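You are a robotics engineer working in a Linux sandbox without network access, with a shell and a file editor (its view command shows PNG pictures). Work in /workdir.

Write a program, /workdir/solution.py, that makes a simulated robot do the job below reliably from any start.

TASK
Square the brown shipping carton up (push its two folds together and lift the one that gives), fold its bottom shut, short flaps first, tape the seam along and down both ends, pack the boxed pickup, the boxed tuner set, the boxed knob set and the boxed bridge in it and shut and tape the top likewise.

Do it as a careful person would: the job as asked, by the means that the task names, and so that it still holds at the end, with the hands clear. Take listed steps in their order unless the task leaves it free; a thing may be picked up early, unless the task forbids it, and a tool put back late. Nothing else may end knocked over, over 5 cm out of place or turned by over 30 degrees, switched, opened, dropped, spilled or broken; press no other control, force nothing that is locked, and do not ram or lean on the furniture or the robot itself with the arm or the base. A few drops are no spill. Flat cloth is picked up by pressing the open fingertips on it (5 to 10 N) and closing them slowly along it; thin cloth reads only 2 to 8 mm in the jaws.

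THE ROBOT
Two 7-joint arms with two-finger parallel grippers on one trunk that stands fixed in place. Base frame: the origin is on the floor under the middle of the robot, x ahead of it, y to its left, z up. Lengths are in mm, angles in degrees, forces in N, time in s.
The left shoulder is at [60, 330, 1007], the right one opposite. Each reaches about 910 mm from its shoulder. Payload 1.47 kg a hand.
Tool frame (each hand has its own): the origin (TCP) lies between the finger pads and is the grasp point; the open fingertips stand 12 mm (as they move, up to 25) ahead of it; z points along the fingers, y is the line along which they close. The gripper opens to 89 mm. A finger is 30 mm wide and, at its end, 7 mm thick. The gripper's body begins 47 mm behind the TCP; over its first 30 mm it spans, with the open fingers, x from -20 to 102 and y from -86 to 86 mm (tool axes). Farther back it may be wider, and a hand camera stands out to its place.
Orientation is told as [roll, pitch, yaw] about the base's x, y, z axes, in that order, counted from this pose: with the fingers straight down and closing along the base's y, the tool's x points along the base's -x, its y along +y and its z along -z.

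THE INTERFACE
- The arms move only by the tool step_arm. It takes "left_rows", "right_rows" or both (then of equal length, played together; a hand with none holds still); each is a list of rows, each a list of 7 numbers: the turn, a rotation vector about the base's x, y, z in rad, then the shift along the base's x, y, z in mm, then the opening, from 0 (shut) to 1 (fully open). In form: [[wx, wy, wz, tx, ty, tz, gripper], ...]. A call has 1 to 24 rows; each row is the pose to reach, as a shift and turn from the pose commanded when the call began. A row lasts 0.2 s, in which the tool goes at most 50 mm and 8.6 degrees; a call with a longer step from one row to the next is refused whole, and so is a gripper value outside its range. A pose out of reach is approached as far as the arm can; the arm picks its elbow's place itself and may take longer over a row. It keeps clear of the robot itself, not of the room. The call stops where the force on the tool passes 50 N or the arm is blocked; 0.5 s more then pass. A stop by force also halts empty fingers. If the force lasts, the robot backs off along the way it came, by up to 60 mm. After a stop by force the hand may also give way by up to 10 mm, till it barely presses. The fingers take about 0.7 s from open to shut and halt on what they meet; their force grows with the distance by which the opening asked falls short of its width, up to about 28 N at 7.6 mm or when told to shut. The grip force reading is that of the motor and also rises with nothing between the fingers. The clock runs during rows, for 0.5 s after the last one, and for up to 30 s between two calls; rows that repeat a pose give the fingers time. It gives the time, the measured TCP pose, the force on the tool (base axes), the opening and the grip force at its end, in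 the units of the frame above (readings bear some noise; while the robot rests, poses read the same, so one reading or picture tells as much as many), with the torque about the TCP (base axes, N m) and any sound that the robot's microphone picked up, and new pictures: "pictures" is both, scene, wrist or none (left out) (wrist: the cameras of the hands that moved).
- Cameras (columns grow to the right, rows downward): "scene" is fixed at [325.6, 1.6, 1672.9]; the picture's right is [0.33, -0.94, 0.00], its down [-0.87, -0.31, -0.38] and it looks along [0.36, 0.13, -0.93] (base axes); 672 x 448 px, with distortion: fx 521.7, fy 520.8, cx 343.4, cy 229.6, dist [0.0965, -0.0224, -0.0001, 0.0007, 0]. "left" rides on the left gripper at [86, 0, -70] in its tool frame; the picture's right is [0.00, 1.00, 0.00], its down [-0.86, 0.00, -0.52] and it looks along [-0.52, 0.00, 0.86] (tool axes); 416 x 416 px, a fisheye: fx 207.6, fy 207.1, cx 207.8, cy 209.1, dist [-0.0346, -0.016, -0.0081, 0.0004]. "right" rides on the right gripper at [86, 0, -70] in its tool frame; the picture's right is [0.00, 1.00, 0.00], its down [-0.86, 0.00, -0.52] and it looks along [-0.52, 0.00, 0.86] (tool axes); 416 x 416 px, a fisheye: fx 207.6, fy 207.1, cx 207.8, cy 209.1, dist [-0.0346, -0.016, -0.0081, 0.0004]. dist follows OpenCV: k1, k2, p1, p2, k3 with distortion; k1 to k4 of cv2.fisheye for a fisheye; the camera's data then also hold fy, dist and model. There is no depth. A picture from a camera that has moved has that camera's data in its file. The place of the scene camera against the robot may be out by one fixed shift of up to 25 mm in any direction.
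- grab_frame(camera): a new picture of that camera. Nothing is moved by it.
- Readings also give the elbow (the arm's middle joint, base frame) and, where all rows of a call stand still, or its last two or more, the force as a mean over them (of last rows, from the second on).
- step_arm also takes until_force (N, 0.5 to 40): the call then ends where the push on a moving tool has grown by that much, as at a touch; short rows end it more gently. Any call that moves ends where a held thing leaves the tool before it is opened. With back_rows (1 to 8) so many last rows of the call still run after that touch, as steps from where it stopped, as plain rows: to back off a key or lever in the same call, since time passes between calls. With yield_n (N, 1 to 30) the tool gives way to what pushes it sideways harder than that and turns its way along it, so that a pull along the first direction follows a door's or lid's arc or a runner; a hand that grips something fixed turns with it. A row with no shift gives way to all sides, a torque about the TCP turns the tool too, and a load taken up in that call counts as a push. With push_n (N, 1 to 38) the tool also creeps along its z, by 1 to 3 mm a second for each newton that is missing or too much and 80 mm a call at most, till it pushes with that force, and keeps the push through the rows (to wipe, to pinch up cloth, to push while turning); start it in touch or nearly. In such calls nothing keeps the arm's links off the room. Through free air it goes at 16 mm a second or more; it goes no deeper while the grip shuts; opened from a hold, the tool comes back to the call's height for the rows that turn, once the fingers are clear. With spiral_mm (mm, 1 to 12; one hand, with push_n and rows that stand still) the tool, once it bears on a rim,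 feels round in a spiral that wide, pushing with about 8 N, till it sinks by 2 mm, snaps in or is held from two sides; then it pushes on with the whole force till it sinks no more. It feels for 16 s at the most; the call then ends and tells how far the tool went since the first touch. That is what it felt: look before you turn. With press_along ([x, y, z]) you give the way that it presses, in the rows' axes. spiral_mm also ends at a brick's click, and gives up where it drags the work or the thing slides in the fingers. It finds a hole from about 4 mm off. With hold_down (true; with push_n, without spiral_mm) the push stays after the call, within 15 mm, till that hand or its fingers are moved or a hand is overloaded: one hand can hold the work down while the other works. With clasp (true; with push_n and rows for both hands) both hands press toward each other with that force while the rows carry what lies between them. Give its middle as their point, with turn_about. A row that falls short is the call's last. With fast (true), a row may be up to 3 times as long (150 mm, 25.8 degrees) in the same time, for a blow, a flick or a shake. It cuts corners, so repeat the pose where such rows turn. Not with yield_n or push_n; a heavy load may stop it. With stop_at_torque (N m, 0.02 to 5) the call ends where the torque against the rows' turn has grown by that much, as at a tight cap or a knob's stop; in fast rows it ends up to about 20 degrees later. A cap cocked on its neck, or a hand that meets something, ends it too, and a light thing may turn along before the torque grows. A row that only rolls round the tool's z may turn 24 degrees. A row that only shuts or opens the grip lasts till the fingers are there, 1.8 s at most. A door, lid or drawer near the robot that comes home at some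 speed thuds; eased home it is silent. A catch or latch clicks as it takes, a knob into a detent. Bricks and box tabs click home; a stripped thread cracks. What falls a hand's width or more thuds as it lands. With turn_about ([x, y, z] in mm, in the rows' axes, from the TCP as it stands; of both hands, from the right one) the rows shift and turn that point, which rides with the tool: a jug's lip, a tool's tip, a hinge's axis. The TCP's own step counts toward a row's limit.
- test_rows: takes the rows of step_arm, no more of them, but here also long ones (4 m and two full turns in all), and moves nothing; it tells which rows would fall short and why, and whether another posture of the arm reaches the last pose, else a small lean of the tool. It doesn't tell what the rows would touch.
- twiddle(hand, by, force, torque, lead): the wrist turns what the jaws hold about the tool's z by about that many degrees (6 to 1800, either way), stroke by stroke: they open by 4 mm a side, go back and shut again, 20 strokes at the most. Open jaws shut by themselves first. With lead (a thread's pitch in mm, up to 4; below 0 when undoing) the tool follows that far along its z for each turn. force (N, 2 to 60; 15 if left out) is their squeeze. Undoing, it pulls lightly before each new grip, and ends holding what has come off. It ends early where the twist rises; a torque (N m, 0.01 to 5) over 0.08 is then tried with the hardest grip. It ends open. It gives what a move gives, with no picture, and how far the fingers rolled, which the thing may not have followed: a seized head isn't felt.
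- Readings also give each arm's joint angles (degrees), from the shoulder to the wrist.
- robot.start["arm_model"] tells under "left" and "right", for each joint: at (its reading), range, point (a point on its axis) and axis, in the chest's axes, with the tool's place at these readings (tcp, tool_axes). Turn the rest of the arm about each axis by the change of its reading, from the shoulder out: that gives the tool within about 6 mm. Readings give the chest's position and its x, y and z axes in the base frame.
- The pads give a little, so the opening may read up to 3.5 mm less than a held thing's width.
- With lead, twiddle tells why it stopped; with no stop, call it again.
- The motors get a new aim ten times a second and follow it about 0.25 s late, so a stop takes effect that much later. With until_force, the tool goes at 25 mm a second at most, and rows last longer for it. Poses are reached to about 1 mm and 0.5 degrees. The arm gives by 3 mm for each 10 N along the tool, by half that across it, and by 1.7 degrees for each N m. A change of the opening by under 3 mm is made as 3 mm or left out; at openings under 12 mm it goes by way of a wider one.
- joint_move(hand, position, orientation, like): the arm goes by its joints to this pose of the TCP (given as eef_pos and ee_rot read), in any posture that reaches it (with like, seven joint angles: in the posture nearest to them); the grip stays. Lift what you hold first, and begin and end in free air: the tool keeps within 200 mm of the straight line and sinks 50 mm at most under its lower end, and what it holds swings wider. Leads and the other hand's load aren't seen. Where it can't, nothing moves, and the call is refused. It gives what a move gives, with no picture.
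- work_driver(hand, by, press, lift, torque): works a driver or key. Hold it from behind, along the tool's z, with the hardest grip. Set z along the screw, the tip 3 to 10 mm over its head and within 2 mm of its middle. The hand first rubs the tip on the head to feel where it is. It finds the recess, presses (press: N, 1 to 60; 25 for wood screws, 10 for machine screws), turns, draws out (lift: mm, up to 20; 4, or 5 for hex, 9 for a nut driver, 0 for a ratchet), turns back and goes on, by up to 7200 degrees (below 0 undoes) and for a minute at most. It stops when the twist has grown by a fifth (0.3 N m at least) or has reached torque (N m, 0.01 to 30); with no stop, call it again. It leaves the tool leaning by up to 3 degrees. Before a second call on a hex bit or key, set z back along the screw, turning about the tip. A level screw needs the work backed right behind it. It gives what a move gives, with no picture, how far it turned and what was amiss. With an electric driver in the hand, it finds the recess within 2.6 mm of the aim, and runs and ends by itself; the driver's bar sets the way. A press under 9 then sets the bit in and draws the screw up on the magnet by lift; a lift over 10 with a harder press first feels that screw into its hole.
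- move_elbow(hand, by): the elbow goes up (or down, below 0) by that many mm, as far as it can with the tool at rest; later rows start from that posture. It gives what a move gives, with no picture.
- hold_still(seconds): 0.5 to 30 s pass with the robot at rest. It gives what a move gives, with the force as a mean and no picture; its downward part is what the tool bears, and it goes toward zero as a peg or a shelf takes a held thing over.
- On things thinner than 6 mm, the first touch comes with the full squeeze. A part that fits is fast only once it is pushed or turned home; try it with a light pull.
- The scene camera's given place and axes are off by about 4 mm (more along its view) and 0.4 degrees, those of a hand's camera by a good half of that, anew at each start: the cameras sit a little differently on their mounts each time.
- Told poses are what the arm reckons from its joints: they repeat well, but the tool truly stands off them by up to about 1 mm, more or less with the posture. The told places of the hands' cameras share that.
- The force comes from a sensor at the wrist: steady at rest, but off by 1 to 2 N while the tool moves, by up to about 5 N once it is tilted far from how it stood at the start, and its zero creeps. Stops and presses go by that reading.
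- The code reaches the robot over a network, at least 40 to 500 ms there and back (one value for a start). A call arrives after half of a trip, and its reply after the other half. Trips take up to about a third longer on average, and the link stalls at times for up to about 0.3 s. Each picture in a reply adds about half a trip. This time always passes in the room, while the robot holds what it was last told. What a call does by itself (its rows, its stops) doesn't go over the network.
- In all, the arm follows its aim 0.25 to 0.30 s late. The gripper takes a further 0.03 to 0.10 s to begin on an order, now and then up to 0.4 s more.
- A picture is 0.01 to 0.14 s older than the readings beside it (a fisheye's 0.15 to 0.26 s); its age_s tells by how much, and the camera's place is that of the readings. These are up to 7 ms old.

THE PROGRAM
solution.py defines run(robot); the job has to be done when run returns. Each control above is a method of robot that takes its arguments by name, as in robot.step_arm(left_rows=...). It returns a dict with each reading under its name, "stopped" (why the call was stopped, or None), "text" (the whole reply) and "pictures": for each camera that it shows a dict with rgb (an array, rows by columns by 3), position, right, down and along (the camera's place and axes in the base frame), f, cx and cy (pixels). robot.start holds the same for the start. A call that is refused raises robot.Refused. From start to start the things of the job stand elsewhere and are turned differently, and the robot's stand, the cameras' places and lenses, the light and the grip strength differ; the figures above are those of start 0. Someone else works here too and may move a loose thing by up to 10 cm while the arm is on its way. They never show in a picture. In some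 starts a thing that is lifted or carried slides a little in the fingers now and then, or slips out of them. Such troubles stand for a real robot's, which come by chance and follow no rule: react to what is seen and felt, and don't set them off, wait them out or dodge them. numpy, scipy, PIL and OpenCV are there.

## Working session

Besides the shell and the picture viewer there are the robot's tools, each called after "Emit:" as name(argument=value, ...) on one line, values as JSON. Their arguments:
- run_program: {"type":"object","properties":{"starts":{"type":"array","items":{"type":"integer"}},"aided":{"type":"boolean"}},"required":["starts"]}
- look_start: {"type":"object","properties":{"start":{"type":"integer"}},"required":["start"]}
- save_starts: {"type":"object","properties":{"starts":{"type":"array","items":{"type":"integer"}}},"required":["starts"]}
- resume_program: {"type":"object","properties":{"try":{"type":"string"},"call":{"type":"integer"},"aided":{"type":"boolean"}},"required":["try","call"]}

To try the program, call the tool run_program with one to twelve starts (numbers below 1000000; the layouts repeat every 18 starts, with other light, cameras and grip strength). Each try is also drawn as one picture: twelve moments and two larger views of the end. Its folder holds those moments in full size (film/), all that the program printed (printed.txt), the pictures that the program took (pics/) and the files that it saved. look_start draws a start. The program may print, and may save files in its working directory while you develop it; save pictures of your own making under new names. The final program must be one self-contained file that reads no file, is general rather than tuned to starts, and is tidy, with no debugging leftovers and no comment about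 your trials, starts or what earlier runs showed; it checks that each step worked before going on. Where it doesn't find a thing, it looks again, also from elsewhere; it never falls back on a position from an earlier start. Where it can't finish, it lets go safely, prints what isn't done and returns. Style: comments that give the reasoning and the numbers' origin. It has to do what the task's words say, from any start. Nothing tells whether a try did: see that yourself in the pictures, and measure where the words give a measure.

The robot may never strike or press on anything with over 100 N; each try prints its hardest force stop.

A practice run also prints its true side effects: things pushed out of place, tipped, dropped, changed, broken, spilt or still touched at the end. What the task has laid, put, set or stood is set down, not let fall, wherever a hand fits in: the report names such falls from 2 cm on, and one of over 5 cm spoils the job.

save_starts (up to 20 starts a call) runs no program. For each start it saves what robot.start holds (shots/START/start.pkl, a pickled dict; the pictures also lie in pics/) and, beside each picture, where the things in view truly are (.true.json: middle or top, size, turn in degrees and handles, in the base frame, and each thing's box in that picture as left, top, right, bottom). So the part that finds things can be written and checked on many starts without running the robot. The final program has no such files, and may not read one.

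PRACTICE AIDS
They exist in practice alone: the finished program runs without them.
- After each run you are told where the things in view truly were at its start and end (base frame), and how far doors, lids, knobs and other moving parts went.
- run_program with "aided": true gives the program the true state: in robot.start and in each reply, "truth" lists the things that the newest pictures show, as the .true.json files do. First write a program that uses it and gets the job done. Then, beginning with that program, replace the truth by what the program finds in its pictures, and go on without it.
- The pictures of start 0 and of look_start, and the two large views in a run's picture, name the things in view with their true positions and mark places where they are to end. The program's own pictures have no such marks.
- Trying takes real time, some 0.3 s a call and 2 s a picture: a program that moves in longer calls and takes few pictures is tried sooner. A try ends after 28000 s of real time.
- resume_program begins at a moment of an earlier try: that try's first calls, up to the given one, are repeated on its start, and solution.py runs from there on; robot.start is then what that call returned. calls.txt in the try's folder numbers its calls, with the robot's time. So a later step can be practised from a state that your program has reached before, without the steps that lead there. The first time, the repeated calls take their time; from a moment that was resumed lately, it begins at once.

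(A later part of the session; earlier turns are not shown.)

```bash
cd /workdir && cat src/p0_head.py
```

```text
"""Set up a shipping carton, tape its bottom, pack four boxes and tape its top.

Lengths are in mm, angles in degrees and forces in N, all in the base frame.
A carton's own axes are e (along the seam, away from the robot) and u (across
it, to the left). Sizes of the carton, the gun, the boxes and the hand were
measured on the things themselves; where they stand is always taken from
pictures.
"""
import contextlib
import itertools
import math
import re
from collections import namedtuple
from functools import partial

import cv2
import numpy as np
from scipy import ndimage
from scipy.spatial.transform import Rotation

X, Y, Z = np.eye(3)
HANDS = {'left': 1, 'right': -1}        # the side of the robot that each is on
OTHER = {'left': 'right', 'right': 'left'}
TABLE = 740.0

# The carton. Flaps hinge on the middle of the 3.5 mm board.
BOARD = 3.5
HALF_LONG, HALF_WIDE, HALF_HIGH = 108.75, 78.25, 50.5   # outside of the walls
LONG_HINGE, LONG_RISE, LONG_FLAP = 76.5, 51.0, 75.0
SHORT_HINGE, SHORT_RISE, SHORT_FLAP = 107.0, 47.0, 77.0
LID = LONG_RISE + BOARD / 2             # middle of the walls to a shut end
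ON_FLAPS = TABLE + LONG_RISE + LONG_FLAP    # height of that middle, bottom up
UPRIGHT = TABLE + LID                       # and standing on the taped bottom
FLOOR = TABLE + 7.5                         # two layers of flaps
FLAT_DEEP, FLAT_WIDE = 126.0, 180.0         # half sizes when it lies flat

# The boxes in the order of packing: size, and the end of the carton they go to.
# Two stacks of equal height (64 mm) leave the most room under the short flaps.
BOXES = {'pickup': ((90, 52, 36), -1), 'tuner set': ((100, 50, 34), 1),
         'knob set': ((75, 45, 30), 1), 'bridge': ((88, 48, 28), -1)}

# The gun, in the axes of the hand that holds it (x to its tip, y to the
# roller's side, z across it), from the grip just behind the roll.
GUN_HALF = 29.0
ROLLER, ROLLER_RADIUS = np.array([183.5, 33.5, 0.0]), 12.0
ROLL, ROLL_RADIUS = np.array([79.5, -26.5, 0.0]), 55.0
HUB = ROLL - 25.5 * Z                   # the middle of the roll's face that the camera sees
HANDLE_END, HANDLE_HALF = -112.0, 12.0


class Trouble(Exception):
    """A step didn't work; the message says what was seen or felt."""


class FellShort(Trouble):
    """An arm didn't reach its pose, though nothing was in its way."""


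class Dropped(Trouble):
    """A held thing left the fingers."""

    def __init__(self, message, where):
        super().__init__(message)
        self.where = where


# ------------------------------------------------------------------ geometry

def sin(degrees):
    return math.sin(math.radians(degrees))


def cos(degrees):
    return math.cos(math.radians(degrees))


def wrap(degrees, period=360):
    return (degrees + period / 2) % period - period / 2


def bearing(v):
    return math.degrees(math.atan2(v[1], v[0]))


def norm(v):
    return float(np.linalg.norm(v))


def unit(v):
    return np.asarray(v, float) / norm(v)


def turn(axis, degrees):
    return Rotation.from_rotvec(unit(axis) * math.radians(degrees)).as_matrix()


def rotation_vector(R):
    return Rotation.from_matrix(R).as_rotvec()


def axes(z, x):
    """The orientation with this z axis and its x as near to `x` as can be."""
    z = unit(z)
    x = unit(x - z * (x @ z))
    return np.column_stack([x, np.cross(z, x), z])


class Place:
    """Where a thing stands on the table: its middle and its turn about z."""

    def __init__(self, x, y, z, yaw):
        self.c, self.yaw = np.array([x, y, z], float), float(yaw)
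        self.e = np.array([cos(yaw), sin(yaw), 0.0])
        self.u = np.cross(Z, self.e)
        self.R = np.column_stack([self.e, self.u, Z])

    def __repr__(self):
        return '(%.0f, %.0f) turned %.0f' % (*self.c[:2], self.yaw)

    def at(self, e=0.0, u=0.0, z=0.0):
        return self.c + self.R @ (e, u, z)

    def raised(self, z):
        return Place(*self.c[:2], z, self.yaw)

    def towards(self, other, share):
        return Place(*(self.c + share * (other.c - self.c)), self.yaw + share * (other.yaw - self.yaw))

    def off(self, other):
        """About how far its corners lie from those at the other place."""
        return norm((self.c - other.c)[:2]) + abs(wrap(self.yaw - other.yaw, 180))

    def corners(self, *half):
        return self.c + np.array(list(itertools.product(*((-h, h) for h in half)))) @ self.R.T

    def gap(self, points, *half):
        """Least distance of the points from a block here (below 0: inside)."""
        over = np.abs((points - self.c) @ self.R)[:, :len(half)] - half
        outside = np.linalg.norm(np.maximum(over, 0), axis=1)
        return float((outside + np.minimum(over.max(axis=1), 0)).min())


class Box(Place):
    """One of the boxes as it rests: its size along e, u and z, and whether its printed top is up."""

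    def __init__(self, name, size, printed, place):
        super().__init__(*place.c, place.yaw)
        self.name, self.size, self.printed = name, np.array(size, float), printed

    def at_place(self, place):
        return Box(self.name, self.size, self.printed, place)


# ------------------------------------------------------------------ the hand

Pose = namedtuple('Pose', 'p R grip', defaults=[None])     # grip None: as it is
JAWS = 89.0
PAD = 15.0      # half the width of a finger


def tip_length(grip):
    """The fingertips swing forward as the jaws close."""
    return float(np.interp(grip, [0, 0.35, 0.7, 1], [25, 24.5, 21.5, 12]))


def leaning(camera_side, lean=0.0, up=Z):
    """Fingers against `up`, the wrist leaning over to the camera's side."""
    side = unit(camera_side)
    return axes(-cos(lean) * up - sin(lean) * side, side)


def tips(point, R, grip, edge=0.0):
    """The fingers' ends at `point`; `edge` picks a place across their width."""
    return Pose(point - R @ (edge, 0, tip_length(grip)), R, grip)


def touching(point, normal, R, grip):
    """The foremost edge of the fingers on the plane through `point`."""
    ahead = PAD * abs(normal @ R[:, 0]) + (JAWS / 2 * grip + 7) * abs(normal @ R[:, 1])
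    return tips(point + ahead * normal, R, grip)


def shifted(pose, by, grip=None):
    return Pose(pose.p + by, pose.R, pose.grip if grip is None else grip)


def moved_with(pose, old, new):
    """A pose planned for a thing at `old`, for the same thing at `new`."""
    R = turn(Z, wrap(new.yaw - old.yaw, 180))
    return Pose(new.c + R @ (pose.p - old.c), R @ pose.R, pose.grip)


def hand_outline(pose):
    """Points on the outside of the hand and the wrist."""
    w = pose.grip * JAWS
    rings = [(15, w / 2 + 7, tip_length(pose.grip)), (15, w / 2 + 13, -15), (8, 52 + 0.42 * w, -50),
             (30, 54, -50), (34, 54, -105), (37, 54, -160), (42, 42, -205), (48, 48, -250)]
    points = [(i * x, j * y, z) for x, y, z in rings for i in (-1, 0, 1) for j in (-1, 0, 1)]
    camera = itertools.product((75, 110), (-13, 13), (-63, -97))
    plug = itertools.product((-58,), (-15, 15), (-80, -118))
    return pose.p + np.array([*points, *camera, *plug]) @ pose.R.T


def from_shoulder(hand, point):
    return point - (60, 330 * HANDS[hand], 1007)


def stretch(hand, pose):
    """Distance from the shoulder to the wrist; the straight arm makes 649.

    The wrist lies 247 behind the TCP and 76 to the side, which the arm turns
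    to the shoulder (both from the arm's model).
    """
    z = pose.R[:, 2]
    v = from_shoulder(hand, pose.p - 247 * z)
    return math.hypot(v @ z, norm(np.cross(v, z)) - 76)


def within_reach(hand, pose):
    """The pose, drawn towards the shoulder as far as the reach needs."""
    home = -unit(from_shoulder(hand, pose.p) * (1, 1, 0))
    while stretch(hand, pose) > 632:
        pose = shifted(pose, 5 * home)
    return pose


def posture(hand, pose):
    """The joint angles that give a pose with the elbow straight up.

    From the arm's model: upper arm and forearm are 297.7 and 351.2 long and
    cranked by 10.2 and 12.7 degrees. The side to which the wrist's offset points
    depends on the forearm's direction, so a few rounds are needed.
    """
    side, x, z = HANDS[hand], pose.R[:, 0], pose.R[:, 2]
    flange = from_shoulder(hand, pose.p - 247 * z)
    forearm = unit(flange) - 0.7 * Z
    for _ in range(4):
        offset = unit(forearm - z * (forearm @ z))
        wrist = flange - 76 * offset
        reach, out = min(max(norm(wrist), 60), 648), unit(wrist * (1, 1, 0))
        at_shoulder, at_wrist = (math.degrees(math.acos((a * a + reach ** 2 - b * b) / (2 * a * reach)))
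                                 for a, b in ((297.7, 351.2), (351.2, 297.7)))
        shoulder = bearing((wrist[2], wrist @ out)) - at_shoulder - 10.2
        elbow = at_shoulder + at_wrist + 22.9
        forearm = sin(shoulder + elbow) * out + cos(shoulder + elbow) * Z
    across = np.array([-out[1], out[0], 0])
    under = cos(shoulder + elbow) * out - sin(shoulder + elbow) * Z
    return [-side * bearing(out), shoulder, 0, elbow, -side * bearing((z @ under, z @ across)),
            math.degrees(math.acos(np.clip(forearm @ z, -1, 1))), side * bearing((x @ offset, pose.R[:, 1] @ offset))]


def strain(hand, pose):
    """Degrees by which a pose comes near the joints' limits or the wrist's singularity."""
    _, shoulder, _, elbow, roll, bend, spin = posture(hand, pose)
    return sum(max(0, over) for over in (-50 - shoulder, elbow - 168, abs(roll) - 155, 16 - bend, abs(spin) - 160,
                                         (stretch(hand, pose) - 610) / 2))


def twist(hand, pose):
    """The camera's side seen from the shoulder: the last joint's angle (limit 175)."""
    return wrap(bearing(pose.R[:, 0]) - bearing(from_shoulder(hand, pose.p)))


class Arms:
    """Turns lists of poses into rows, and keeps track of what was commanded."""

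    def __init__(self, robot):
        self.robot, self.now = robot, robot.start
        self.heard = ''
        self.holding = dict.fromkeys(HANDS)     # the name of what each hand holds,
        self.shut_to = dict.fromkeys(HANDS)     # and the width that it read
        self.clasping = False
        self.sent = {h: self.pose(h) for h in HANDS}
        self.aim = dict(self.sent)      # differs from `sent` only after a stop

    def pose(self, hand):
        turned = Rotation.from_euler('xyz', self.now[hand + '_ee_rot'], degrees=True).as_matrix()
        return Pose(np.array(self.now[hand + '_eef_pos'], float), turned @ np.diag([-1.0, 1.0, -1.0]),
                    min(1.0, self.width(hand) / JAWS))

    def force(self, hand):
        return np.array(self.now[hand + '_ft_force'], float)

    def width(self, hand):
        return self.now[hand + '_grip_width']

    def _call(self, control, **args):
        try:
            self.now = control(**args)
        except self.robot.Refused as refusal:
            raise Trouble('refused: %s' % refusal) from refusal

    def _rows(self, ways, mm, degrees):
        """Even steps along the ways; both hands reach each of their poses together."""
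        last = {h: self.sent[h] for h in ways}
        rows = []
        for i in range(max(map(len, ways.values()))):
            goal = {h: way[min(i, len(way) - 1)] for h, way in ways.items()}
            # No move opens a hand that holds something.
            goal = {h: Pose(g.p, g.R, last[h].grip if g.grip is None or self.holding[h] else g.grip) for h, g in goal.items()}
            spin = {h: rotation_vector(goal[h].R @ last[h].R.T) for h in ways}
            count = max(1, *(math.ceil(max(norm(goal[h].p - last[h].p) / mm,
                                           math.degrees(norm(spin[h])) / degrees)) for h in ways))
            for share in np.arange(1, count + 1) / count:
                rows.append({h: Pose(last[h].p + share * (goal[h].p - last[h].p),
                                     Rotation.from_rotvec(share * spin[h]).as_matrix() @ last[h].R,
                                     goal[h].grip) for h in ways})
            last = goal
        return rows

    def _send(self, rows, until):
        args = {h + '_rows': [[*map(float, rotation_vector(row[h].R @ self.sent[h].R.T)),
                               *map(float, row[h].p - self.sent[h].p), float(row[h].grip)]
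                              for row in rows] for h in rows[0]}
        if until:
            args['until_force'] = until
        before = {h: self.pose(h) for h in HANDS}
        self._call(self.robot.step_arm, **args)
        self.heard += ' '.join(re.findall(r'heard:.*', self.now['text']))
        stopped = self.now['stopped']
        row = re.search(r'row (\d+)', stopped or '')
        done = min(int(row.group(1)), len(rows)) if row else len(rows)
        for h, pose in rows[done - 1].items():
            self.sent[h] = self.aim[h] = pose
        if stopped:
            # A stop sets the command of both hands to where they then were.
            for h in HANDS:
                there = self.pose(h) if h in rows[0] else before[h]
                self.sent[h] = Pose(there.p, there.R, self.sent[h].grip)
                if h in rows[0]:
                    self.aim[h] = self.sent[h]
        return stopped, done

    def move(self, mm=40, degrees=8, until=None, **ways):
        """Move the named hands through their poses, `mm` and `degrees` a row.

        With `until`, a push of that many N ends the move; tells if it did.
        """
        ways = {h: [way] if isinstance(way, Pose) else way for h, way in ways.items()}
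        self.heard = ''
        rows = self._rows(ways, mm, degrees) if ways else []
        while rows:
            stopped, done = self._send(rows[:24], until)
            self._check_held(stopped or '')
            if stopped:
                self._restore([h for h in HANDS if h not in ways])
                if until and 'as was asked' in stopped:
                    return True
                if 'left the tool' not in stopped:
                    raise Trouble(stopped)
                # That stop also comes when an empty hand just ends a push.
                rows = self._rows({h: [row[h] for row in rows[done - 1:]] for h in ways}, max(mm, 10), degrees)
            else:
                self._check_reached(ways)
                rows = rows[done:]
        return False

    def _restore(self, hands):
        """Give a hand that was bearing on something its push back after a stop."""
        for h in hands:
            if norm(self.aim[h].p - self.sent[h].p) > 1.5:
                self._send(self._rows({h: [self.aim[h]]}, 10, 4), None)

    def _check_held(self, stopped):
        for h, thing in self.holding.items():
            if thing and ('left the tool' in stopped and h + ' hand' in stopped or self.width(h) < self.shut_to[h] - 2.5):
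                self.holding[h] = None
                raise Dropped('the %s left the %s hand' % (thing, h), self.pose(h).p)

    def _check_reached(self, hands):
        def short():        # an arm gives by 0.6 mm for each N at the most
            return [h for h in hands if norm(self.pose(h).p - self.sent[h].p) > 5 + 0.9 * norm(self.force(h))]

        if short():         # it may only be late
            self._send([{h: self.sent[h] for h in hands}], None)
        for h in short():
            self.sent[h] = self.aim[h] = self.pose(h)._replace(grip=self.sent[h].grip)
            raise FellShort('the %s hand fell short of its pose' % h)

    def both(self, way, **options):
        """Move both hands alike; `way` gives the poses for side 1 (left) or -1."""
        return self.move(**{h: way(side) for h, side in HANDS.items()}, **options)

    def grip(self, hand, grip):
        self.move(**{hand: shifted(self.aim[hand], 0, grip)})
        self.shut_to[hand] = self.width(hand)

    def swing(self, hand, goal):
        """The way to `goal` within reach, turning the wrist round the side that its joint allows."""
        start, way = self.aim[hand], []
        turned = twist(hand, goal) - twist(hand, start)
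        count = math.ceil(max(abs(turned) / 31, norm(goal.p - start.p) / 155))
        for share in np.arange(1, count) / max(count, 1):
            p = start.p + share * (goal.p - start.p)
            heading = twist(hand, start) + share * turned + bearing(from_shoulder(hand, p))
            z = start.R[:, 2] + share * (goal.R[:, 2] - start.R[:, 2])
            way.append(within_reach(hand, Pose(p, axes(z, turn(Z, heading) @ X), goal.grip)))
        return way + [goal]

    def elbow_up(self, hand):
        """Undo the drift of the posture, which rows alone let grow, at the pose held."""
        pose = self.aim[hand]
        if np.abs(np.subtract(self.now[hand + '_joint angles'], posture(hand, pose))).max() > 25:
            self.joint_move(hand, pose)

    def joint_move(self, hand, pose):
        angles = Rotation.from_matrix(pose.R @ np.diag([-1.0, 1.0, -1.0])).as_euler('xyz', degrees=True)
        self._call(self.robot.joint_move, hand=hand, position=pose.p.tolist(), orientation=angles.tolist(),
                   like=[float(a) for a in posture(hand, pose)])
        self.sent[hand] = self.aim[hand] = self.pose(hand)._replace(grip=self.sent[hand].grip)
```

```bash
cd /workdir && cat src/p1a_fit.py src/p1b_find.py
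```

```text
# ------------------------------------------------------------------ pictures

class View:
    """A picture from a hand's fisheye camera.

    `hidden` holds groups of points; what lies behind any group reads NaN.
    """

    def __init__(self, picture, hidden=(), shift=0.0, cast=0.0):
        self.at = np.array(picture['position'], float) + shift
        self.R = np.column_stack([picture[axis] for axis in ('right', 'down', 'along')])
        self.focal = np.array([picture['f'], picture['fy']])
        self.middle = np.array([picture['cx'], picture['cy']])
        self.dist = [*picture['dist'][::-1], 1.0]
        # Brightness, warmth and greenness. As logarithms, light and shade change only the first.
        red, green, blue = np.log(np.asarray(picture['rgb'], np.float32) + 10).transpose(2, 0, 1)
        self.colours = np.dstack([(red + green + blue) / 3, red - blue, green - (red + blue) / 2]) - np.float32(cast)
        self.layers = {}
        free = cv2.circle(np.zeros(red.shape, np.uint8), tuple(map(int, self.middle)), len(red) // 2, 1, -1)
        for points in hidden:
            cv2.fillConvexPoly(free, cv2.convexHull(self.pixels(points).astype(np.int32)), 0)
        self.hidden = cv2.erode(free, np.ones((5, 5), np.uint8)) == 0

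    def pixels(self, points):
        local = (points - self.at) @ self.R
        off_axis = np.hypot(local[..., 0], local[..., 1]) + 1e-9
        angle = np.minimum(np.arctan2(off_axis, local[..., 2]), 1.45)     # the lens's formula turns back beyond
        return local[..., :2] * (angle * np.polyval(self.dist, angle ** 2) / off_axis)[..., None] * self.focal + self.middle

    def read(self, pixels, blur=0.7):
        if blur not in self.layers:
            self.layers[blur] = cv2.GaussianBlur(self.colours, (0, 0), blur)
            self.layers[blur][self.hidden] = np.nan
        table = np.ascontiguousarray(pixels, np.float32).reshape(len(pixels), -1, 2)
        colours = cv2.remap(self.layers[blur], table, None, cv2.INTER_LINEAR, borderValue=(np.nan,) * 3)
        return colours.reshape(*pixels.shape[:-1], 3)

    def colour(self, points):
        return self.read(self.pixels(points))

    def contrast(self, strokes, step):
        """How clear an edge lies under each stroke (three points in a line), from 0 to 1.

        The picture is blurred to about `step` mm. Differences are averaged along a
        stroke with their sign, so that an edge counts and clutter cancels.
        """
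        size = step * self.focal[0] / norm(strokes.reshape(-1, 3).mean(axis=0) - self.at)
        blur = 3.0 if size > 5 else 1.5 if size > 2.2 else 0.7
        pixels = self.pixels(strokes)
        along = pixels[..., 2:, :] - pixels[..., :1, :]
        across = along[..., ::-1] * (1, -1) * (blur + 0.6) / (np.linalg.norm(along, axis=-1, keepdims=True) + 1e-6)
        change = (self.read(pixels + across, blur) - self.read(pixels - across, blur)).mean(axis=-2)
        strength = np.linalg.norm(change * (1, 1.5, 2.5), axis=-1)
        return strength / (strength + 0.3)

    def sees(self, strokes, panels=()):
        """Which strokes are in the picture and not behind a panel (a corner and two sides)."""
        shape, strokes = strokes.shape[:-2], strokes.reshape(-1, 3, 3)
        points = strokes[:, 1]
        seen = np.isfinite(self.colour(strokes)).all(axis=(1, 2))
        for corner, a, b in panels:
            start, way = (np.linalg.solve(np.column_stack([a, b, unit(np.cross(a, b))]), v.T)
                          for v in ((points - corner), (self.at - points)))
            share = -start[2] / (way[2] + 1e-9)
            hit = start[:2] + share * way[:2]
            seen &= ~((np.abs(start[2]) > 2.5) & (share > 0) & (share < 1) & (np.abs(hit - 0.5) < 0.49).all(axis=0))
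        return seen.reshape(shape)


def hand_parts(pose):
    """Points on the parts of a hand that its own camera sees."""
    w = pose.grip * JAWS / 2
    blocks = [((-30, -56, -100), (30, 56, -48))]
    for side in (1, -1):
        blocks += [((-15, side * w, -20), (15, side * (w + 11), tip_length(pose.grip))),
                   ((-10, side * w, -60), (10, side * (38 + w), -22))]
    return [pose.p + np.array(list(itertools.product(*np.linspace(*block, 5).T))) @ pose.R.T for block in blocks]


def line(a, b, length=18):
    """Strokes along a straight edge."""
    count = max(1, round(norm(np.subtract(b, a)) / length))
    return np.linspace(a, b, 6 * count + 1)[1::2].reshape(count, 3, 3)


def circle(middle, radius, count=16):
    """Strokes round a circle in the x-y plane."""
    angles = np.linspace(0, 2 * math.pi, 3 * count, endpoint=False)
    return (middle + radius * np.column_stack([np.cos(angles), np.sin(angles), 0 * angles])).reshape(count, 3, 3)


def borders(panels, length=18):
    return np.vstack([line(*ends, length) for corner, a, b in panels
                      for ends in ((corner, corner + a), (corner, corner + b),
                                   (corner + a, corner + a + b), (corner + b, corner + a + b))])


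def faces(size):
    """The panels of a block round the origin."""
    sides = np.diag(np.array(size, float))
    return [(-sides.sum(axis=0) / 2 + far * sides[k], sides[k - 1], sides[k - 2]) for k in range(3) for far in (0, 1)]


def placed(panels, origin, R):
    return [(origin + R @ corner, R @ a, R @ b) for corner, a, b in panels]


def carried(strokes, frame, changes):
    """Strokes given in a frame (origin, axes), for each of several shifts and turns in its own axes."""
    turns = frame[1] @ Rotation.from_rotvec(np.radians(changes[:, 3:6])).as_matrix()
    moved = (strokes.reshape(-1, 3) @ turns.transpose(0, 2, 1)).reshape(-1, *strokes.shape)
    return moved + (frame[0] + changes[:, :3] @ frame[1].T)[:, None, None]


def fit(views, strokes, frame, reach, panels=(), step=4.0):
    """The frame near `frame` in which the model's strokes lie best on edges, and how well (0 to 1).

    `reach` bounds the three shifts and the three turns. All of it is searched in
    steps of `step` mm; then the steps are halved round the best few, down to 0.3 mm.
    """
    origin, R = frame[:2]
    seen = [(view, strokes[view.sees(origin + strokes @ R.T, placed(panels, origin, R))]) for view in views]
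    seen = [(view, own) for view, own in seen if len(own)]
    count = sum(len(own) for _, own in seen)
    if count < 6:
        return Pose(origin, R), 0.0
    arm = np.sqrt((strokes ** 2).sum(axis=2).mean())
    steps = step * np.repeat([1, math.degrees(1 / arm)], 3) * (np.array(reach) > 0)
    changes = np.array(list(itertools.product(*(s * np.arange(-round(r / s), round(r / s) + 1) if r else [0]
                                                for r, s in zip(reach, steps)))), float)
    neighbours = np.array(list(itertools.product(*((-1, 0, 1) if r else (0,) for r in reach))))
    while True:
        # A stroke that moves out of sight counts as much as one on no edge at all.
        scores = np.concatenate([sum(np.nan_to_num(view.contrast(carried(own, frame, part), step), nan=0.15).sum(axis=1)
                                     for view, own in seen) / count
                                 for part in np.array_split(changes, len(changes) // 1000 + 1)])
        best = changes[np.argsort(-scores)[:16 if step > 2 else 4]]
        if step < 0.45:
            turned = Rotation.from_rotvec(np.radians(best[0, 3:])).as_matrix()
            return Pose(origin + R @ best[0, :3], R @ turned), float(scores.max())
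        step, steps = step / 2, steps / 2
        changes = np.unique((best[:, None] + neighbours * steps).reshape(-1, 6).round(6), axis=0)


def fit_place(views, strokes, place, far, turned, panels=(), step=4.0):
    """As `fit`, for a thing that stands on the table."""
    pose, score = fit(views, strokes, (place.c, place.R), (far, far, 0, 0, 0, turned), panels, step)
    return Place(*pose.p, place.yaw + wrap(bearing(pose.R[:, 0]) - place.yaw)), score


def ramp(values, low, high):
    return np.clip((values - low) / (high - low), 0, 1)


class Plan:
    """What views show of an area (its corners) on the level z, as if seen from straight above."""
    CELL = 3.0

    def __init__(self, views, area, z):
        self.points = self.grid(*area) + z * Z
        colours = np.array([view.colour(self.points) for view in views])
        # Where views overlap, the one that sees the plane most finely counts most.
        weights = np.array([((view.at[2] - z) / np.linalg.norm(self.points - view.at, axis=2) ** 3) ** 2
                            for view in views])[..., None] * np.isfinite(colours)
        self.colours = np.nansum(colours * weights, axis=0) / np.where(weights.any(axis=0), weights.sum(axis=0), np.nan)
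        self.bright, self.warm, self.green = np.moveaxis(self.colours, -1, 0)

    def grid(self, low, high):
        xs, ys = (np.arange(a, b + 1, self.CELL) for a, b in zip(low, high))
        return np.stack(np.broadcast_arrays(xs[:, None], ys, 0), axis=2)

    def match(self, terms, radius, yaws, count=1):
        """The best few (place, score) for a shape.

        `terms(e, u)` lists (layer, region, weight): the layer's mean over that region
        of the shape counts so much. What no view shows counts as 0.
        """
        scores, half = [], self.CELL * math.ceil(radius / self.CELL)
        for yaw in yaws:
            e, u, _ = np.moveaxis(self.grid((-half, -half), (half, half)) @ turn(Z, yaw), -1, 0)
            scores.append(sum(cv2.filter2D(np.float32(np.nan_to_num(layer)), -1, np.float32(weight * region / region.sum()),
                                           borderType=cv2.BORDER_CONSTANT) for layer, region, weight in terms(e, u)))
        best, turned = np.max(scores, axis=0), np.argmax(scores, axis=0)
        peaks = sorted(zip(*np.nonzero(best == ndimage.maximum_filter(best, 7))), key=lambda cell: -best[cell])
        return [(Place(*self.points[cell], yaws[turned[cell]]), float(best[cell])) for cell in peaks[:count]]

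    def match_block(self, layer, long, wide, yaws, count=1):
        """As `match`, for a rectangle at whose outline a layer steps from 1 down to 0."""
        def terms(e, u):
            out = np.maximum(np.abs(e) - long / 2, np.abs(u) - wide / 2)
            return [(layer - 0.5, np.abs(out + 8 * s) < 8, s) for s in (1, -1)]
        return self.match(terms, math.hypot(long, wide) / 2 + 24, yaws, count)


# ------------------------------------------------------------------ finding things

REACHED = (180, -560), (1000, 480)      # corners of the area that the arms reach, with a margin
MAT_DEEP, MAT_WIDE = 225.0, 325.0       # half sizes
FLAPS = {'far': X, 'near': -X, 'left': Y, 'right': -Y}      # the way out through each flap's wall
# How far the upper flaps stand bent in: at first, with the short ones creased, with all creased, and taped.
OPEN, HALF_FOLDED, FOLDED, SHUT = (dict(zip(FLAPS, (short, short, long, long)))
                                   for short, long in ((0, 0), (60, 0), (88, 48), (90, 90)))
TAPE_HALF = 24.0


def around(place, radius):
    return place.c[:2] - radius, place.c[:2] + radius


def best_of(fits, least):
    """The thing of the best (thing, score), or None if that score is under `least`."""
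    thing, score = max(fits, key=lambda found: found[1], default=(None, 0))
    return thing if score > least else None


def mat_colour(view):
    """The grey mat shows a camera's colour cast: it is the coolest of the large areas before the robot."""
    colours = Plan([view], ((380, -250), (780, 200)), TABLE).colours.reshape(-1, 3)
    colours = colours[np.isfinite(colours[:, 0])]
    return np.median(colours[np.abs(colours[:, 1] - np.percentile(colours[:, 1], 20)) < 0.1], axis=0)


def find_mat(views):
    plan = Plan(views, REACHED, TABLE)
    return best_of(plan.match_block(ramp(-plan.warm, -0.28, -0.12), 2 * MAT_DEEP, 2 * MAT_WIDE, [0]), 0.15)


def find_leaflet(views, mat):
    """The middle of the line where the white leaflet stands behind the mat."""
    plans = [Plan([view], (mat.at(100, -400)[:2], mat.at(MAT_DEEP + 120, 450)[:2]), TABLE) for view in views]
    # Glare is white too, but not from every side.
    white = np.fmin.reduce([ramp(plan.bright - plan.warm, 0.15, 0.55) for plan in plans]) - 0.5
    return best_of(plans[0].match(lambda e, u: [(white, (np.abs(u) < 200) & (np.abs(e - 12 * s) < 12), s) for s in (1, -1)],
                                  205, range(-20, 21, 2)), 0.45)


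def flat_strokes():
    """The upper layer of the flat carton, its short panel towards +u: outline and slots.

    The long panel lies level, 12 mm up; the short one slopes down from it to 7.
    """
    def at(e, u):
        return e, u, float(np.interp(u, [30, FLAT_WIDE], [12, 7]))

    edges = [(at(-50, u), at(50, u)) for u in (-FLAT_WIDE, FLAT_WIDE)]
    for s in (1, -1):
        for reach, near, far in ((FLAT_DEEP, -176, 27), (FLAT_DEEP - 2, 32, 176)):
            corners = [at(s * 51, near), at(s * reach, near), at(s * reach, far), at(s * 51, far)]
            edges += zip(corners, corners[1:])
    return np.vstack([line(*edge) for edge in edges])


def find_flat(views, area, last=None):
    """The flat carton, with u towards its short upper panel."""
    plan = Plan(views, area, TABLE + 10)
    blocks = plan.match_block(ramp(plan.warm, 0.12, 0.28), 2 * FLAT_DEEP, 2 * FLAT_WIDE, range(-90, 90, 4), 2)
    guesses = [Place(*rough.c[:2], TABLE, wrap(rough.yaw + half)) for rough, _ in blocks for half in (0, 180)]
    return best_of((fit_place(views, flat_strokes(), guess, 12, 4) for guess in guesses + [last] if guess), 0.36)


def flap_panel(name, angle, up=1):
    """A flap of the standing carton, bent in by `angle`; `up` is -1 for those underneath."""
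    out = FLAPS[name]
    hinge, rise, long, half = ((SHORT_HINGE, SHORT_RISE, SHORT_FLAP, 72) if out[0]
                               else (LONG_HINGE, LONG_RISE, LONG_FLAP, 102))
    along = half * np.cross(Z, out)
    return hinge * out + up * rise * Z - along, 2 * along, long * (up * cos(angle) * Z - sin(angle) * out)


def carton_panels(carton, angles):
    """Walls and flaps of the standing carton, with the upper flaps at these angles."""
    walls = faces(2 * np.array([HALF_LONG, HALF_WIDE, HALF_HIGH + 1]))[:4]
    under = [flap_panel(name, 0, -1) for name in FLAPS if carton.c[2] > UPRIGHT + 1]
    return walls + under + [flap_panel(name, angle) for name, angle in angles.items()]


def find_carton(views, last, states):
    """(place, state) of the standing carton, its flaps being about as in one of these states.

    Shifted along a wall, half of the edges still match. So it is not only sought
    near its last place but also, more coarsely, as far as someone may have moved it.
    """
    fits = []
    for state in states:
        panels = carton_panels(last, state)
        rough, _ = fit_place(views, borders(panels, 45), last, 110, 16, panels, step=9)
        for guess in (last, rough) if rough.off(last) > 10 else (last,):
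            place, score = fit_place(views, borders(panels), guess, 16, 6, panels)
            fits.append(((place, state), score))
    return best_of(fits, 0.28)


def flap_angle(views, carton, angles, name):
    """How far a flap is bent in: where every view shows its free edges, and board within them."""
    others = placed(carton_panels(carton, {k: a for k, a in angles.items() if k != name}), carton.c, carton.R)
    tried = np.arange(-16, 100, 2)
    panels = placed([flap_panel(name, angle) for angle in tried], carton.c, carton.R)
    edges = np.array([np.vstack([line(c + up, c + up + along, 12), line(c + 0.3 * up, c + up, 10),
                                 line(c + along + 0.3 * up, c + along + up, 10)]) for c, along, up in panels])
    face = np.array([np.vstack([line(c + k * up, c + k * up + along, 12) for k in (0.6, 0.85)]) for c, along, up in panels])
    scores = 1.0
    for view in views:
        bright, warm, _ = np.moveaxis(view.colour(face[:, :, 1]), -1, 0)
        scores *= np.where(view.sees(edges, others), view.contrast(edges, 1.5), 0.3).mean(axis=1)
        scores *= np.where(view.sees(face, others), ramp(warm, 0.1, 0.25) * ramp(bright, -1.5, -1.2), 1).mean(axis=1)
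    # Edges behind the carton can line up by chance, so a surprise has to be clearly better.
    return int(tried[np.argmax(np.nan_to_num(scores) ** (1 / len(views)) + 0.06 * (np.abs(tried - angles[name]) < 15))])


def tape_shows(views, start, end, across):
    """Whether both edges of a strip of tape run all the way from `start` to `end`, within 10 mm."""
    edges = np.array([[line(start, end, 16) + (off + s * TAPE_HALF) * across for s in (1, -1)] for off in range(-10, 11)])
    # Glare or a finger may spoil one view or one edge, but hardly all at the same place.
    contrasts = np.nan_to_num([view.contrast(edges, 1.5) for view in views])
    return contrasts[:, contrasts.mean(axis=(0, 2, 3)).argmax()].max(axis=(0, 1)).min() > 0.25


def gun_strokes():
    """The lying gun (u is the roll's side): rim of the roll, ring round its red hub, roller and handle."""
    return np.vstack([roll_strokes(16) + HUB * (1, -1, -1), circle(ROLLER * (1, -1, 0) + 27 * Z, ROLLER_RADIUS, 6),
                      *(line((HANDLE_END + 6, u, 8), (18, u, 8), 10) for u in (-HANDLE_HALF, HANDLE_HALF))])


def roll_strokes(count):
    return np.vstack([circle(np.zeros(3), radius, count) for radius in (36, 38, ROLL_RADIUS - 0.5)])


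def find_gun(views, area, last=None):
    plan = Plan(views, area, TABLE + 48)
    red = ramp(-plan.green, 0.08, 0.2)

    def terms(e, u):
        hub = np.hypot(e - ROLL[0], u + ROLL[1])
        handle = np.maximum(np.abs(e + 47) - 65, np.abs(u) - HANDLE_HALF)
        return [(red, (hub < 35) | (handle < 0), 1), (red, (np.abs(hub - 46) < 7) | (np.abs(handle - 12) < 6), -1)]

    guesses = [rough.raised(TABLE + GUN_HALF) for rough, _ in plan.match(terms, 150, range(-180, 180, 5))]
    return best_of((fit_place(views, gun_strokes(), guess, 9, 6, step=3) for guess in guesses + [last] if guess), 0.58)


def box_strokes(size, printed):
    """A box's edges and, on its printed top, the white stripe and the round logo."""
    long, wide, high = size
    strokes = [borders(faces(size)[:4], 12)]
    if printed:
        strokes += [line((-long / 2, wide / 4, high / 2), (long / 2, wide / 4, high / 2), 12),
                    circle((0.32 * wide - long / 2, -wide / 8, high / 2), wide / 4, 10)]
    return np.vstack(strokes)


def inks(colours):
    """How far colours (against the mat's) are those of the blue, the red and the green box, from 0 to 1."""
    _, warm, green = np.moveaxis(colours, -1, 0)
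    return {'pickup': ramp(-warm, 0.2, 0.4), 'tuner set': ramp(-green, 0.08, 0.2),
            'knob set': ramp(green - 0.3 * np.abs(warm), 0.06, 0.16)}


def ink(colours, name):
    """1 where colours are those of this box, -1 where they are another's."""
    bright, warm, _ = np.moveaxis(colours, -1, 0)
    black = ramp(-bright, 0, 0.3) * ramp(-warm, -0.3, -0.1)        # shadows are dark too, but warm
    shown = inks(colours)
    own, others = shown.pop(name, black), np.max([*shown.values()], axis=0)
    return own * (1 - others) - others


def dyed(views, box):
    """How clearly a box's ink shows on any of its faces, since glare may wash one out. The black box shows none."""
    shares = np.linspace(0.25, 0.75, 5)
    points = np.array([[corner + i * a + j * b for i in shares for j in shares]
                       for corner, a, b in placed(faces(box.size), box.c, box.R)])
    shown = {name: np.nan_to_num(part).mean(axis=-1).max()
             for name, part in inks(np.array([view.colour(points) for view in views])).items()}
    return ramp(shown[box.name], 0, 0.5) if box.name in shown else 1 - ramp(max(shown.values()), 0.5, 1)


def marked(views, box):
    """How clearly the stripe and the logo stand out from a box's top. A plain top tells half as much."""
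    long, wide, high = box.size
    along = np.linspace(-1, 1, 8)
    parts = ([box.at((0.125 + 0.275 * e) * long, u * wide, high / 2) for e in along for u in (-0.3, -0.15, 0, 0.15)],
             [box.at(0.42 * e * long, u * wide, high / 2) for e in along for u in (0.33, 0.42)],
             box.c + circle((0.32 * wide - long / 2, -wide / 8, high / 2), wide / 6, 4).reshape(-1, 3) @ box.R.T)
    ground, stripe, logo = (np.ma.masked_invalid([view.colour(np.array(part)) for view in views]).mean(axis=1) for part in parts)
    clearness = (np.minimum(stripe, logo) - ground)[:, 0] / 0.4 if box.printed else ink(ground, box.name) / 2
    return np.clip(clearness.filled(0).max(), 0, 1)


def fit_box(views, rough, far, turned):
    """(box, score) near a rough guess. Edges alone would not tell one box from another, or from a shadow."""
    place, score = fit_place(views, box_strokes(rough.size, rough.printed), rough, far, turned, faces(rough.size), 2.5)
    box = rough.at_place(place)
    return box, 0.7 * score + 0.2 * dyed(views, box) + 0.1 * marked(views, box)


def find_box(views, area, name, gun, last, tumbled, least):
    """A box that lies with its printed top up or, if it may have tumbled, on any long face."""
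    long, wide, high = BOXES[name][0]

    def terms(e, u):
        top = (np.abs(e) < long / 2) & (np.abs(u) < wide / 2)
        logo = np.hypot(e - 0.32 * wide + long / 2, u + wide / 8) < wide / 4
        return [(light, top & (u > wide / 4), 0.3), (light, logo, 0.3),
                (ink(plan.colours, name) - 0.6 * light, top & (u < wide / 4) & ~logo, 1)]

    plan = Plan(views, area, TABLE + high)
    light = np.tanh((plan.bright - ndimage.gaussian_filter(np.nan_to_num(plan.bright), 5)) / 0.25)
    guesses = [Box(name, (long, wide, high), True, place.raised(TABLE + high / 2))
               for place, _ in plan.match(terms, 57, range(-180, 180, 12), 5)]
    for size in ((long, wide, high), (long, high, wide)) if tumbled else ():
        plan = Plan(views, area, TABLE + size[2])
        guesses += [Box(name, size, False, place.raised(TABLE + size[2] / 2))
                    for place, _ in plan.match_block(ink(plan.colours, name), *size[:2], range(0, 180, 12), 3)]
    # The gun's red handle and round hub look much like a box's print.
    taken = [*gun_outline(gun), gun.at(ROLL[0], -ROLL[1])] if gun else []
    guesses = [guess for guess in guesses if all(norm(guess.c - point) > 33 for point in taken)]
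    return best_of((fit_box(views, guess, 10, 12) for guess in guesses + [last] if guess), least)


def hand_strokes():
    """The open fingers' outline and the double rim of the gripper's body, in the tool frame."""
    edges = []
    for s in (1, -1):
        edges += [line((-12.9, s * 44.4, -20), (-12.9, s * 44.4, 6), 7), line((-10, s * 44.4, 10.1), (10, s * 44.4, 10.1), 7),
                  line((14, s * 46, 12.3), (14, s * 50, 12.3)), line((14, s * 53.2, 7), (14, s * 54.5, -12), 7)]
        edges += [line((33, 0, z), (33, s * 30, z - 0.7), 15) for z in (-50.1, -51.5)]
    return np.vstack(edges)


class Eyes:
    """The two hand cameras. They come much closer to the work than the scene camera does."""

    def __init__(self, robot, arms):
        self.robot, self.arms = robot, arms
        self.mount = dict.fromkeys(HANDS, np.zeros(3))      # a camera's true place against its told one, in the tool frame
        self.cast = dict.fromkeys(HANDS, 0.0)

    def picture(self, hand):
        reply = self.robot.grab_frame(camera=hand)
        self.arms.now = {**self.arms.now, **reply}
        return reply['pictures'][hand]

    def view(self, hand, hide=(), picture=None):
        picture = picture or self.picture(hand)
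        own = self.arms.pose(hand)
        hidden = [*hand_parts(own), hand_outline(self.arms.pose(OTHER[hand])), *hide]
        return View(picture, hidden, own.R @ self.mount[hand], self.cast[hand])

    def views(self, hide=()):
        return [self.view(hand, hide) for hand in HANDS]

    def calibrate(self, hand):
        """Each camera sits a few mm off its told place; where its own open fingers appear shows by how much."""
        picture = self.picture(hand)
        pose = self.arms.pose(hand)
        seen, score = fit([View(picture)], hand_strokes(), pose, (9, 9, 9, 0, 0, 0), step=1.5)
        if score < 0.5:
            raise Trouble('the %s camera does not show its fingers' % hand)
        self.mount[hand], self.cast[hand] = (pose.p - seen.p) @ pose.R, 0.0
        self.cast[hand] = mat_colour(self.view(hand, picture=picture))

    def gun_seat(self, last):
        """The gun's pose in the right tool frame, from its roll just under the camera, or None.

        It may have swung about the pads, and slid along its handle or out towards the fingertips.
        The picture hardly tells that last slide from a swing, so it has to match clearly better.
        """
        picture = self.picture('right')
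        hand = self.arms.pose('right')
        views = [View(picture, hand_parts(hand), hand.R @ self.mount['right'])]
        origin, R = hand.p + hand.R @ last.p, hand.R @ last.R

        def slid(along, out):
            pose, score = fit(views, roll_strokes(24) + HUB, (origin + R @ (along, 0, out), R), (9, 2, 0, 0, 14, 0), step=2)
            return pose, score - 0.04 * (out > 0)

        rough = best_of([slid(along, 0) for along in (0, -15, 15, 30, 45, 60)] + [slid(0, out) for out in (7, 14, 21, 28)], 0.42)
        if not rough:
            return None
        hub, _ = fit(views, roll_strokes(24), (rough.p + rough.R @ HUB, rough.R), (1, 1, 1, 0, 1, 0), step=1)
        return Pose((hub.p - hub.R @ HUB - hand.p) @ hand.R, hand.R.T @ hub.R)
```

```bash
cd /workdir && cat src/p2_plan.py
```

```text
# ------------------------------------------------------------------ planning

def block_outline(place, long, wide):
    """Points round a block's footprint."""
    steps = np.linspace(-0.5, 0.5, 7)
    return np.array([place.at(a * long, b * wide) for a in steps for b in steps if 0.5 in (abs(a), abs(b))])


def gun_outline(gun):
    """Points round the gun as it lies: handle, roll and head (u is the roll's side)."""
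    handle = [(e, u) for e in np.linspace(HANDLE_END, 20, 8) for u in (-HANDLE_HALF, HANDLE_HALF)]
    roll = [(ROLL[0] + ROLL_RADIUS * cos(a), -ROLL[1] + ROLL_RADIUS * sin(a)) for a in range(0, 360, 20)]
    head = [(140, 15), (175, 0), (195, -33), (183, -46), (140, -25)]
    return np.array([gun.at(e, u) for e, u in handle + roll + head])


def packing_pose(carton):
    """The most that packing asks of an arm: a box above the flaps at the far end."""
    return entry_pose(stack_pose(carton, *BOXES['tuner set'], FLOOR, 14), FLOOR)


def cheapest(places, quick, slow):
    """The place with the least sum of two costs; the slow one is only worked out where it can matter."""
    best, least = None, math.inf
    for cost, place in sorted(((quick(place), place) for place in places), key=lambda pair: pair[0]):
        if cost >= least:
            break
        cost += slow(place)
        if cost < least:
            best, least = place, cost
    return best


class Bench:
    """What stands on the table, as last seen."""

    def __init__(self, mat, leaflet):
        # The table ends 25 mm before the mat and 20 to its right; to its left lie loose guitar parts.
        self.front, self.left = mat.c[0] - MAT_DEEP, mat.c[1] + MAT_WIDE
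        self.area = (self.front - 25, mat.c[1] - MAT_WIDE - 20), (max(leaflet.c[0], mat.c[0] + MAT_DEEP) + 30, self.left + 170)
        self.leaflet = leaflet
        self.gun, self.boxes = None, dict.fromkeys(BOXES)       # the boxes that are still to be packed

    def before_leaflet(self, points):
        """The room between points and the leaflet. It leans back, and is 424 wide with nothing to its right."""
        to_foot = self.leaflet.c - points
        return np.min(np.maximum(to_foot @ (self.leaflet.e - 0.2 * Z), to_foot @ self.leaflet.u - 240))

    def box_outlines(self, but=None):
        return [block_outline(box, *box.size[:2]) for name, box in self.boxes.items() if name != but]

    def mistaken(self, unseen):
        """The boxes that were seen in one and the same place; the narrowest is 45 wide."""
        seen = [box for name, box in self.boxes.items() if name not in unseen]
        return [box.name for box in seen if sum(norm(box.c - other.c) < 35 for other in seen) > 1]

    def squaring_place(self, flat, mirror, goal):
        """The nearest place where the fingers have room at both folds."""
        outlines = [gun_outline(self.gun), *self.box_outlines()]

        def crowding(place):
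            corners = block_outline(place, 2 * HALF_HIGH, 2 * FLAT_WIDE + 80)
            total = 0.02 * place.off(flat) + 4 * (place.off(flat) > 1)
            total += max(0, 3 - flat.towards(place, 0.5).gap(outlines[0], FLAT_DEEP, FLAT_WIDE))
            for outline in outlines:
                # A finger stands 8 mm off its fold and is 30 wide; the pair spans 90.
                room = min(place.gap(outline, FLAT_DEEP, FLAT_WIDE), place.gap(outline, 45, FLAT_WIDE + 40))
                total += float(np.interp(room, [-200, 3, 6, 20], [410, 6, 2, 0]))
            total += max(0, self.front + 20 - corners[:, 0].min())      # flaps may overhang, walls not
            total += 0.3 * max(0, corners[:, 1].max() - self.left - 100)
            return total + 0.5 * max(0, abs(place.yaw + 5) - 15)

        def awkwardness(place):
            total = sum(strain(hand, beside_fold(place, side, 120)) for hand, side in HANDS.items())
            total += self.tightness(tips(place.at(0, -65 * mirror, 20), leaning(-mirror * place.u, 32), 0.7, -PAD))
            return 0.3 * (total + pitches(*(lying_place(place, mirror), goal)[::mirror])[0])

        return cheapest((Place(flat.c[0] + dx, flat.c[1] + dy, TABLE, flat.yaw + turned)
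                         for dx in range(-120, 41, 10) for dy in range(-90, 91, 10)
                         for turned in (0, -20, -10, -5, 5, 10, 20)), crowding, awkwardness)

    def standing_places(self, z):
        places = (Place(x, y, z, yaw) for x in range(360, 601, 10) for y in range(-160, 201, 10)
                  for yaw in (-18, -12, -6, 0))
        return [place for place in places if place.c[0] > self.front + 90 and place.c[1] < self.left]

    def taping_place(self, z, now=None):
        """Where the gun reaches both ends of the carton; it stays where it is `now` if that will do."""
        gun, boxes = gun_outline(self.gun), self.box_outlines()

        def crowding(place):
            total = max(0, 95 - place.gap(gun, HALF_LONG, HALF_WIDE))
            for box in boxes:
                gap = place.gap(box, HALF_LONG, HALF_WIDE)
                total += max(0, 30 - gap) + 0.05 * max(0, 75 - gap)
            total += max(0, self.front + HALF_LONG - place.c[0]) + max(0, 255 - self.before_leaflet(place.raised(TABLE).c))
            total += max(0, place.c[1] + 60 - self.left) - 4 * (place is now)
            return total + 0.01 * abs(place.c[1] - 30) + 0.01 * abs(place.c[0] - 500) + 0.1 * abs(place.yaw + 6)

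        def awkwardness(place):
            rollers = ((HALF_LONG + 25, LID + 12, FAR_PITCH), (-HALF_LONG - 12, LID + 12, NEAR_PITCH),
                       (-HALF_LONG - 12, LID - 50, NEAR_PITCH), (-HALF_LONG - 32, LID + 50, 55))
            total = sum(strain('right', gun_pose(place.at(e, 0, up), place.e, pitch)) for e, up, pitch in rollers) / 2
            total += strain('left', holding_pose(place, 50))
            if self.boxes:
                cost, back, _ = pitches(place, place)
                total += cost + self.tightness(*map(clasp(place.raised(UPRIGHT + 20), back, HALF_WIDE + 25), (1, -1)))
                total += sum(strain(hand, packing_pose(place)) for hand in HANDS)
            return 0.3 * total

        return cheapest(self.standing_places(z) + ([now] if now else []), crowding, awkwardness)

    def packing_place(self, name, carton):
        """Where to slide the carton so that a box can be fetched, or None."""
        gun, boxes = gun_outline(self.gun), np.vstack(self.box_outlines())
        box = self.boxes[name].c[None]

        def cost(place):
            return 0.2 * place.off(carton) - min(230, place.gap(box, HALF_LONG, HALF_WIDE))

        free = (place for place in sorted(self.standing_places(UPRIGHT), key=cost)
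                if place.gap(gun, HALF_LONG, HALF_WIDE) > 50
                and min(carton.towards(place, k / 5).gap(boxes, HALF_LONG, HALF_WIDE) for k in range(1, 6)) > 8)
        return next((place for place in itertools.islice(free, 0, 200, 20) if self.way_to(name, place)), None)

    def way_to(self, name, carton):
        """(hand, pose, None) to grasp a box, (hand, pose, last pose) to slide it first, or None.

        Leaning jaws reach farther, but hold a box by its edges only. So it is rather slid to
        where they can be upright. Only if no such `neat` way is free may the jaws lean, and
        may a box be slid so that it nudges another.
        """
        for neat in (True, False):
            grasp = self.pick(self.boxes[name], carton, neat)
            way = (*grasp[1:], None) if grasp and grasp[0] > 4 else self.pull(name, carton, neat)
            if way:
                return way
        return None

    def hand_room(self, pose, carton=None, but=None):
        """How far the hand stays from all but the box, or the gun's handle, that it goes for."""
        points = hand_outline(pose)
        gaps = [Place(*self.gun.at(ROLL[0], -ROLL[1]), self.gun.yaw).gap(points, 52, 55, GUN_HALF),
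                self.before_leaflet(points)]
        gaps += [box.gap(points, *box.size / 2) for name, box in self.boxes.items() if name != but]
        if but != 'gun':
            gaps.append(Place(*self.gun.at(42, -14), self.gun.yaw).gap(points, 154, 31, GUN_HALF))
        if carton:
            gaps.append(carton.gap(points, HALF_LONG + 3, HALF_WIDE + 3, LONG_RISE + LONG_FLAP))
        return min(gaps)

    def gun_is_ready(self, carton):
        """Whether the gun lies so that the right hand can roll it up for work."""
        gun = self.gun
        return (abs(wrap(gun.yaw)) < 30 and (carton.c - gun.c) @ carton.u > HALF_WIDE + 100
                and norm(from_shoulder('right', gun.c)[:2]) < 615)

    def way_to_gun(self, carton):
        """(grasp, goal) to bring a gun that isn't ready to the table's right edge, or None."""
        gun, ways = self.gun, []
        # With its camera away from the tip, the hand can't turn it all the way at one go.
        for (camera, yaw), lean in itertools.product(((1, 5), (-1, 40)), (0, 18, -18, 35, -35)):
            pose = Pose(gun.c + 3 * Z, leaning(camera * gun.e, lean), 0.6)
            room = min(self.hand_room(pose, carton, 'gun'), hand_outline(pose)[9:, 2].min() - TABLE)
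            if room > 2 and stretch('right', pose) < 630 and abs(twist('right', pose)) < 150:
                goal = Place(np.clip(self.front + 150, 430, 480), self.area[0][1] + 95, gun.c[2], yaw)
                ways.append(((pose, goal), 10 * camera - abs(lean)))
        return best_of(ways, -math.inf) if (gun.c - carton.c) @ carton.u < 0 else None

    def tightness(self, *poses):
        """A cost for poses of a hand that have less than 15 mm of room."""
        return sum(2 * max(0, 15 - self.hand_room(pose)) for pose in poses)

    def pick(self, box, carton, neat):
        """(room, hand, pose) of the best grasp across the box, or None."""
        long, wide, high = box.size
        best = None
        # Over 12 degrees, the higher finger would miss the box's side.
        for hand, side, lean in itertools.product(HANDS, (1, -1), (0,) if neat else (0, 6, 12)):
            home = -unit(from_shoulder(hand, box.c) * (1, 1, 0))
            R = turn(np.cross(Z, home), lean) @ leaning(side * box.e)
            pose = tips(box.at(side * (HAND_BACK - long / 2), 0, high / 2 - GRIP_DEPTH), R, wide / JAWS)
            pose = Pose(pose.p, R, (wide + 20) / JAWS)
            if stretch(hand, pose) < 634 and abs(twist(hand, pose)) < 165 and stretch(hand, packing_pose(carton)) < 638:
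                room = self.hand_room(pose, carton, box.name)
                merit = min(room, 20) - 0.3 * lean - 0.005 * stretch(hand, pose)
                if best is None or merit > best[0]:
                    best = merit, room, hand, pose
        return best and best[1:]

    def slides(self, name, carton, neat):
        """(cost, shift) of the twelve best ways to slide a box towards where it can be grasped.

        It goes 90 mm at a time, since a hand that leans for reach soon comes in line with its forearm.
        """
        box, found = self.boxes[name], []
        others = np.vstack([gun_outline(self.gun), block_outline(carton, 2 * HALF_LONG, 2 * HALF_WIDE),
                            *self.box_outlines(but=name)])
        for far, way in itertools.product(range(30, 271, 30), range(0, 360, 20)):
            along = turn(Z, way) @ X
            goal = Place(*(box.c + far * along), box.yaw)
            tight = min(box.towards(goal, k / 6).gap(others, *box.size[:2] / 2) for k in range(1, 7))
            inside = self.front + 50 < goal.c[0] and goal.c[1] < max(box.c[1], self.left + 40)
            grasp = inside and (tight > 6 or not neat) and self.pick(box.at_place(goal), carton, neat)
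            if grasp and grasp[0] > 6:
                # A box lags behind the fingers by up to 8 mm, so the grasp should have reach to spare.
                cost = 0.1 * far - min(grasp[0], 20) + 2 * max(0, 6 - tight) + max(0, stretch(*grasp[1:]) - 624)
                found.append((cost, min(far, 90) * along))
        return sorted(found, key=lambda slide: slide[0])[:12]

    def pull(self, name, carton, neat):
        """(hand, first pose, last pose) to slide a box by its top's middle or its near end, or None."""
        box, ways = self.boxes[name], []
        long, _, high = box.size
        slides = self.slides(name, carton, neat)
        for hand, lean, heading, off in itertools.product(HANDS, range(0, 56, 5), range(-135, 136, 45), (0, long / 2 - 22)):
            home = -unit(from_shoulder(hand, box.c) * (1, 1, 0))
            R = turn(np.cross(Z, home), lean) @ leaning(turn(Z, heading) @ -home)
            first = touching(box.at(math.copysign(off, home @ box.e), 0, high / 2), Z, R, 0.0)
            if stretch(hand, first) < 638:
                ways += [(cost + 0.2 * lean + 0.02 * abs(heading) + 0.5 * off, hand, first, shifted(first, shift))
                         for cost, shift in slides]

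        def awkwardness(way):
            _, hand, first, last = way
            poses = first, shifted(first, (last.p - first.p) / 2), last
            room = min(self.hand_room(pose, carton, name) for pose in poses)
            reach = max(stretch(hand, pose) for pose in poses)
            if room < 5 or reach > 638:
                return math.inf
            # With the hand nearly in line with its forearm, the arm strays from its way.
            bend = min(posture(hand, pose)[5] for pose in poses)
            return max(0, 25 - room) + 2 * max(0, 24 - bend) + 0.2 * max(0, reach - 612)

        best = cheapest(ways, lambda way: way[0], awkwardness)
        return best and best[1:]


def find_bench(views):
    mat = find_mat(views)
    # Without the leaflet in sight, nothing is planned far beyond the mat.
    return mat and Bench(mat, find_leaflet(views, mat) or Place(*mat.at(MAT_DEEP + 50), 0))
```

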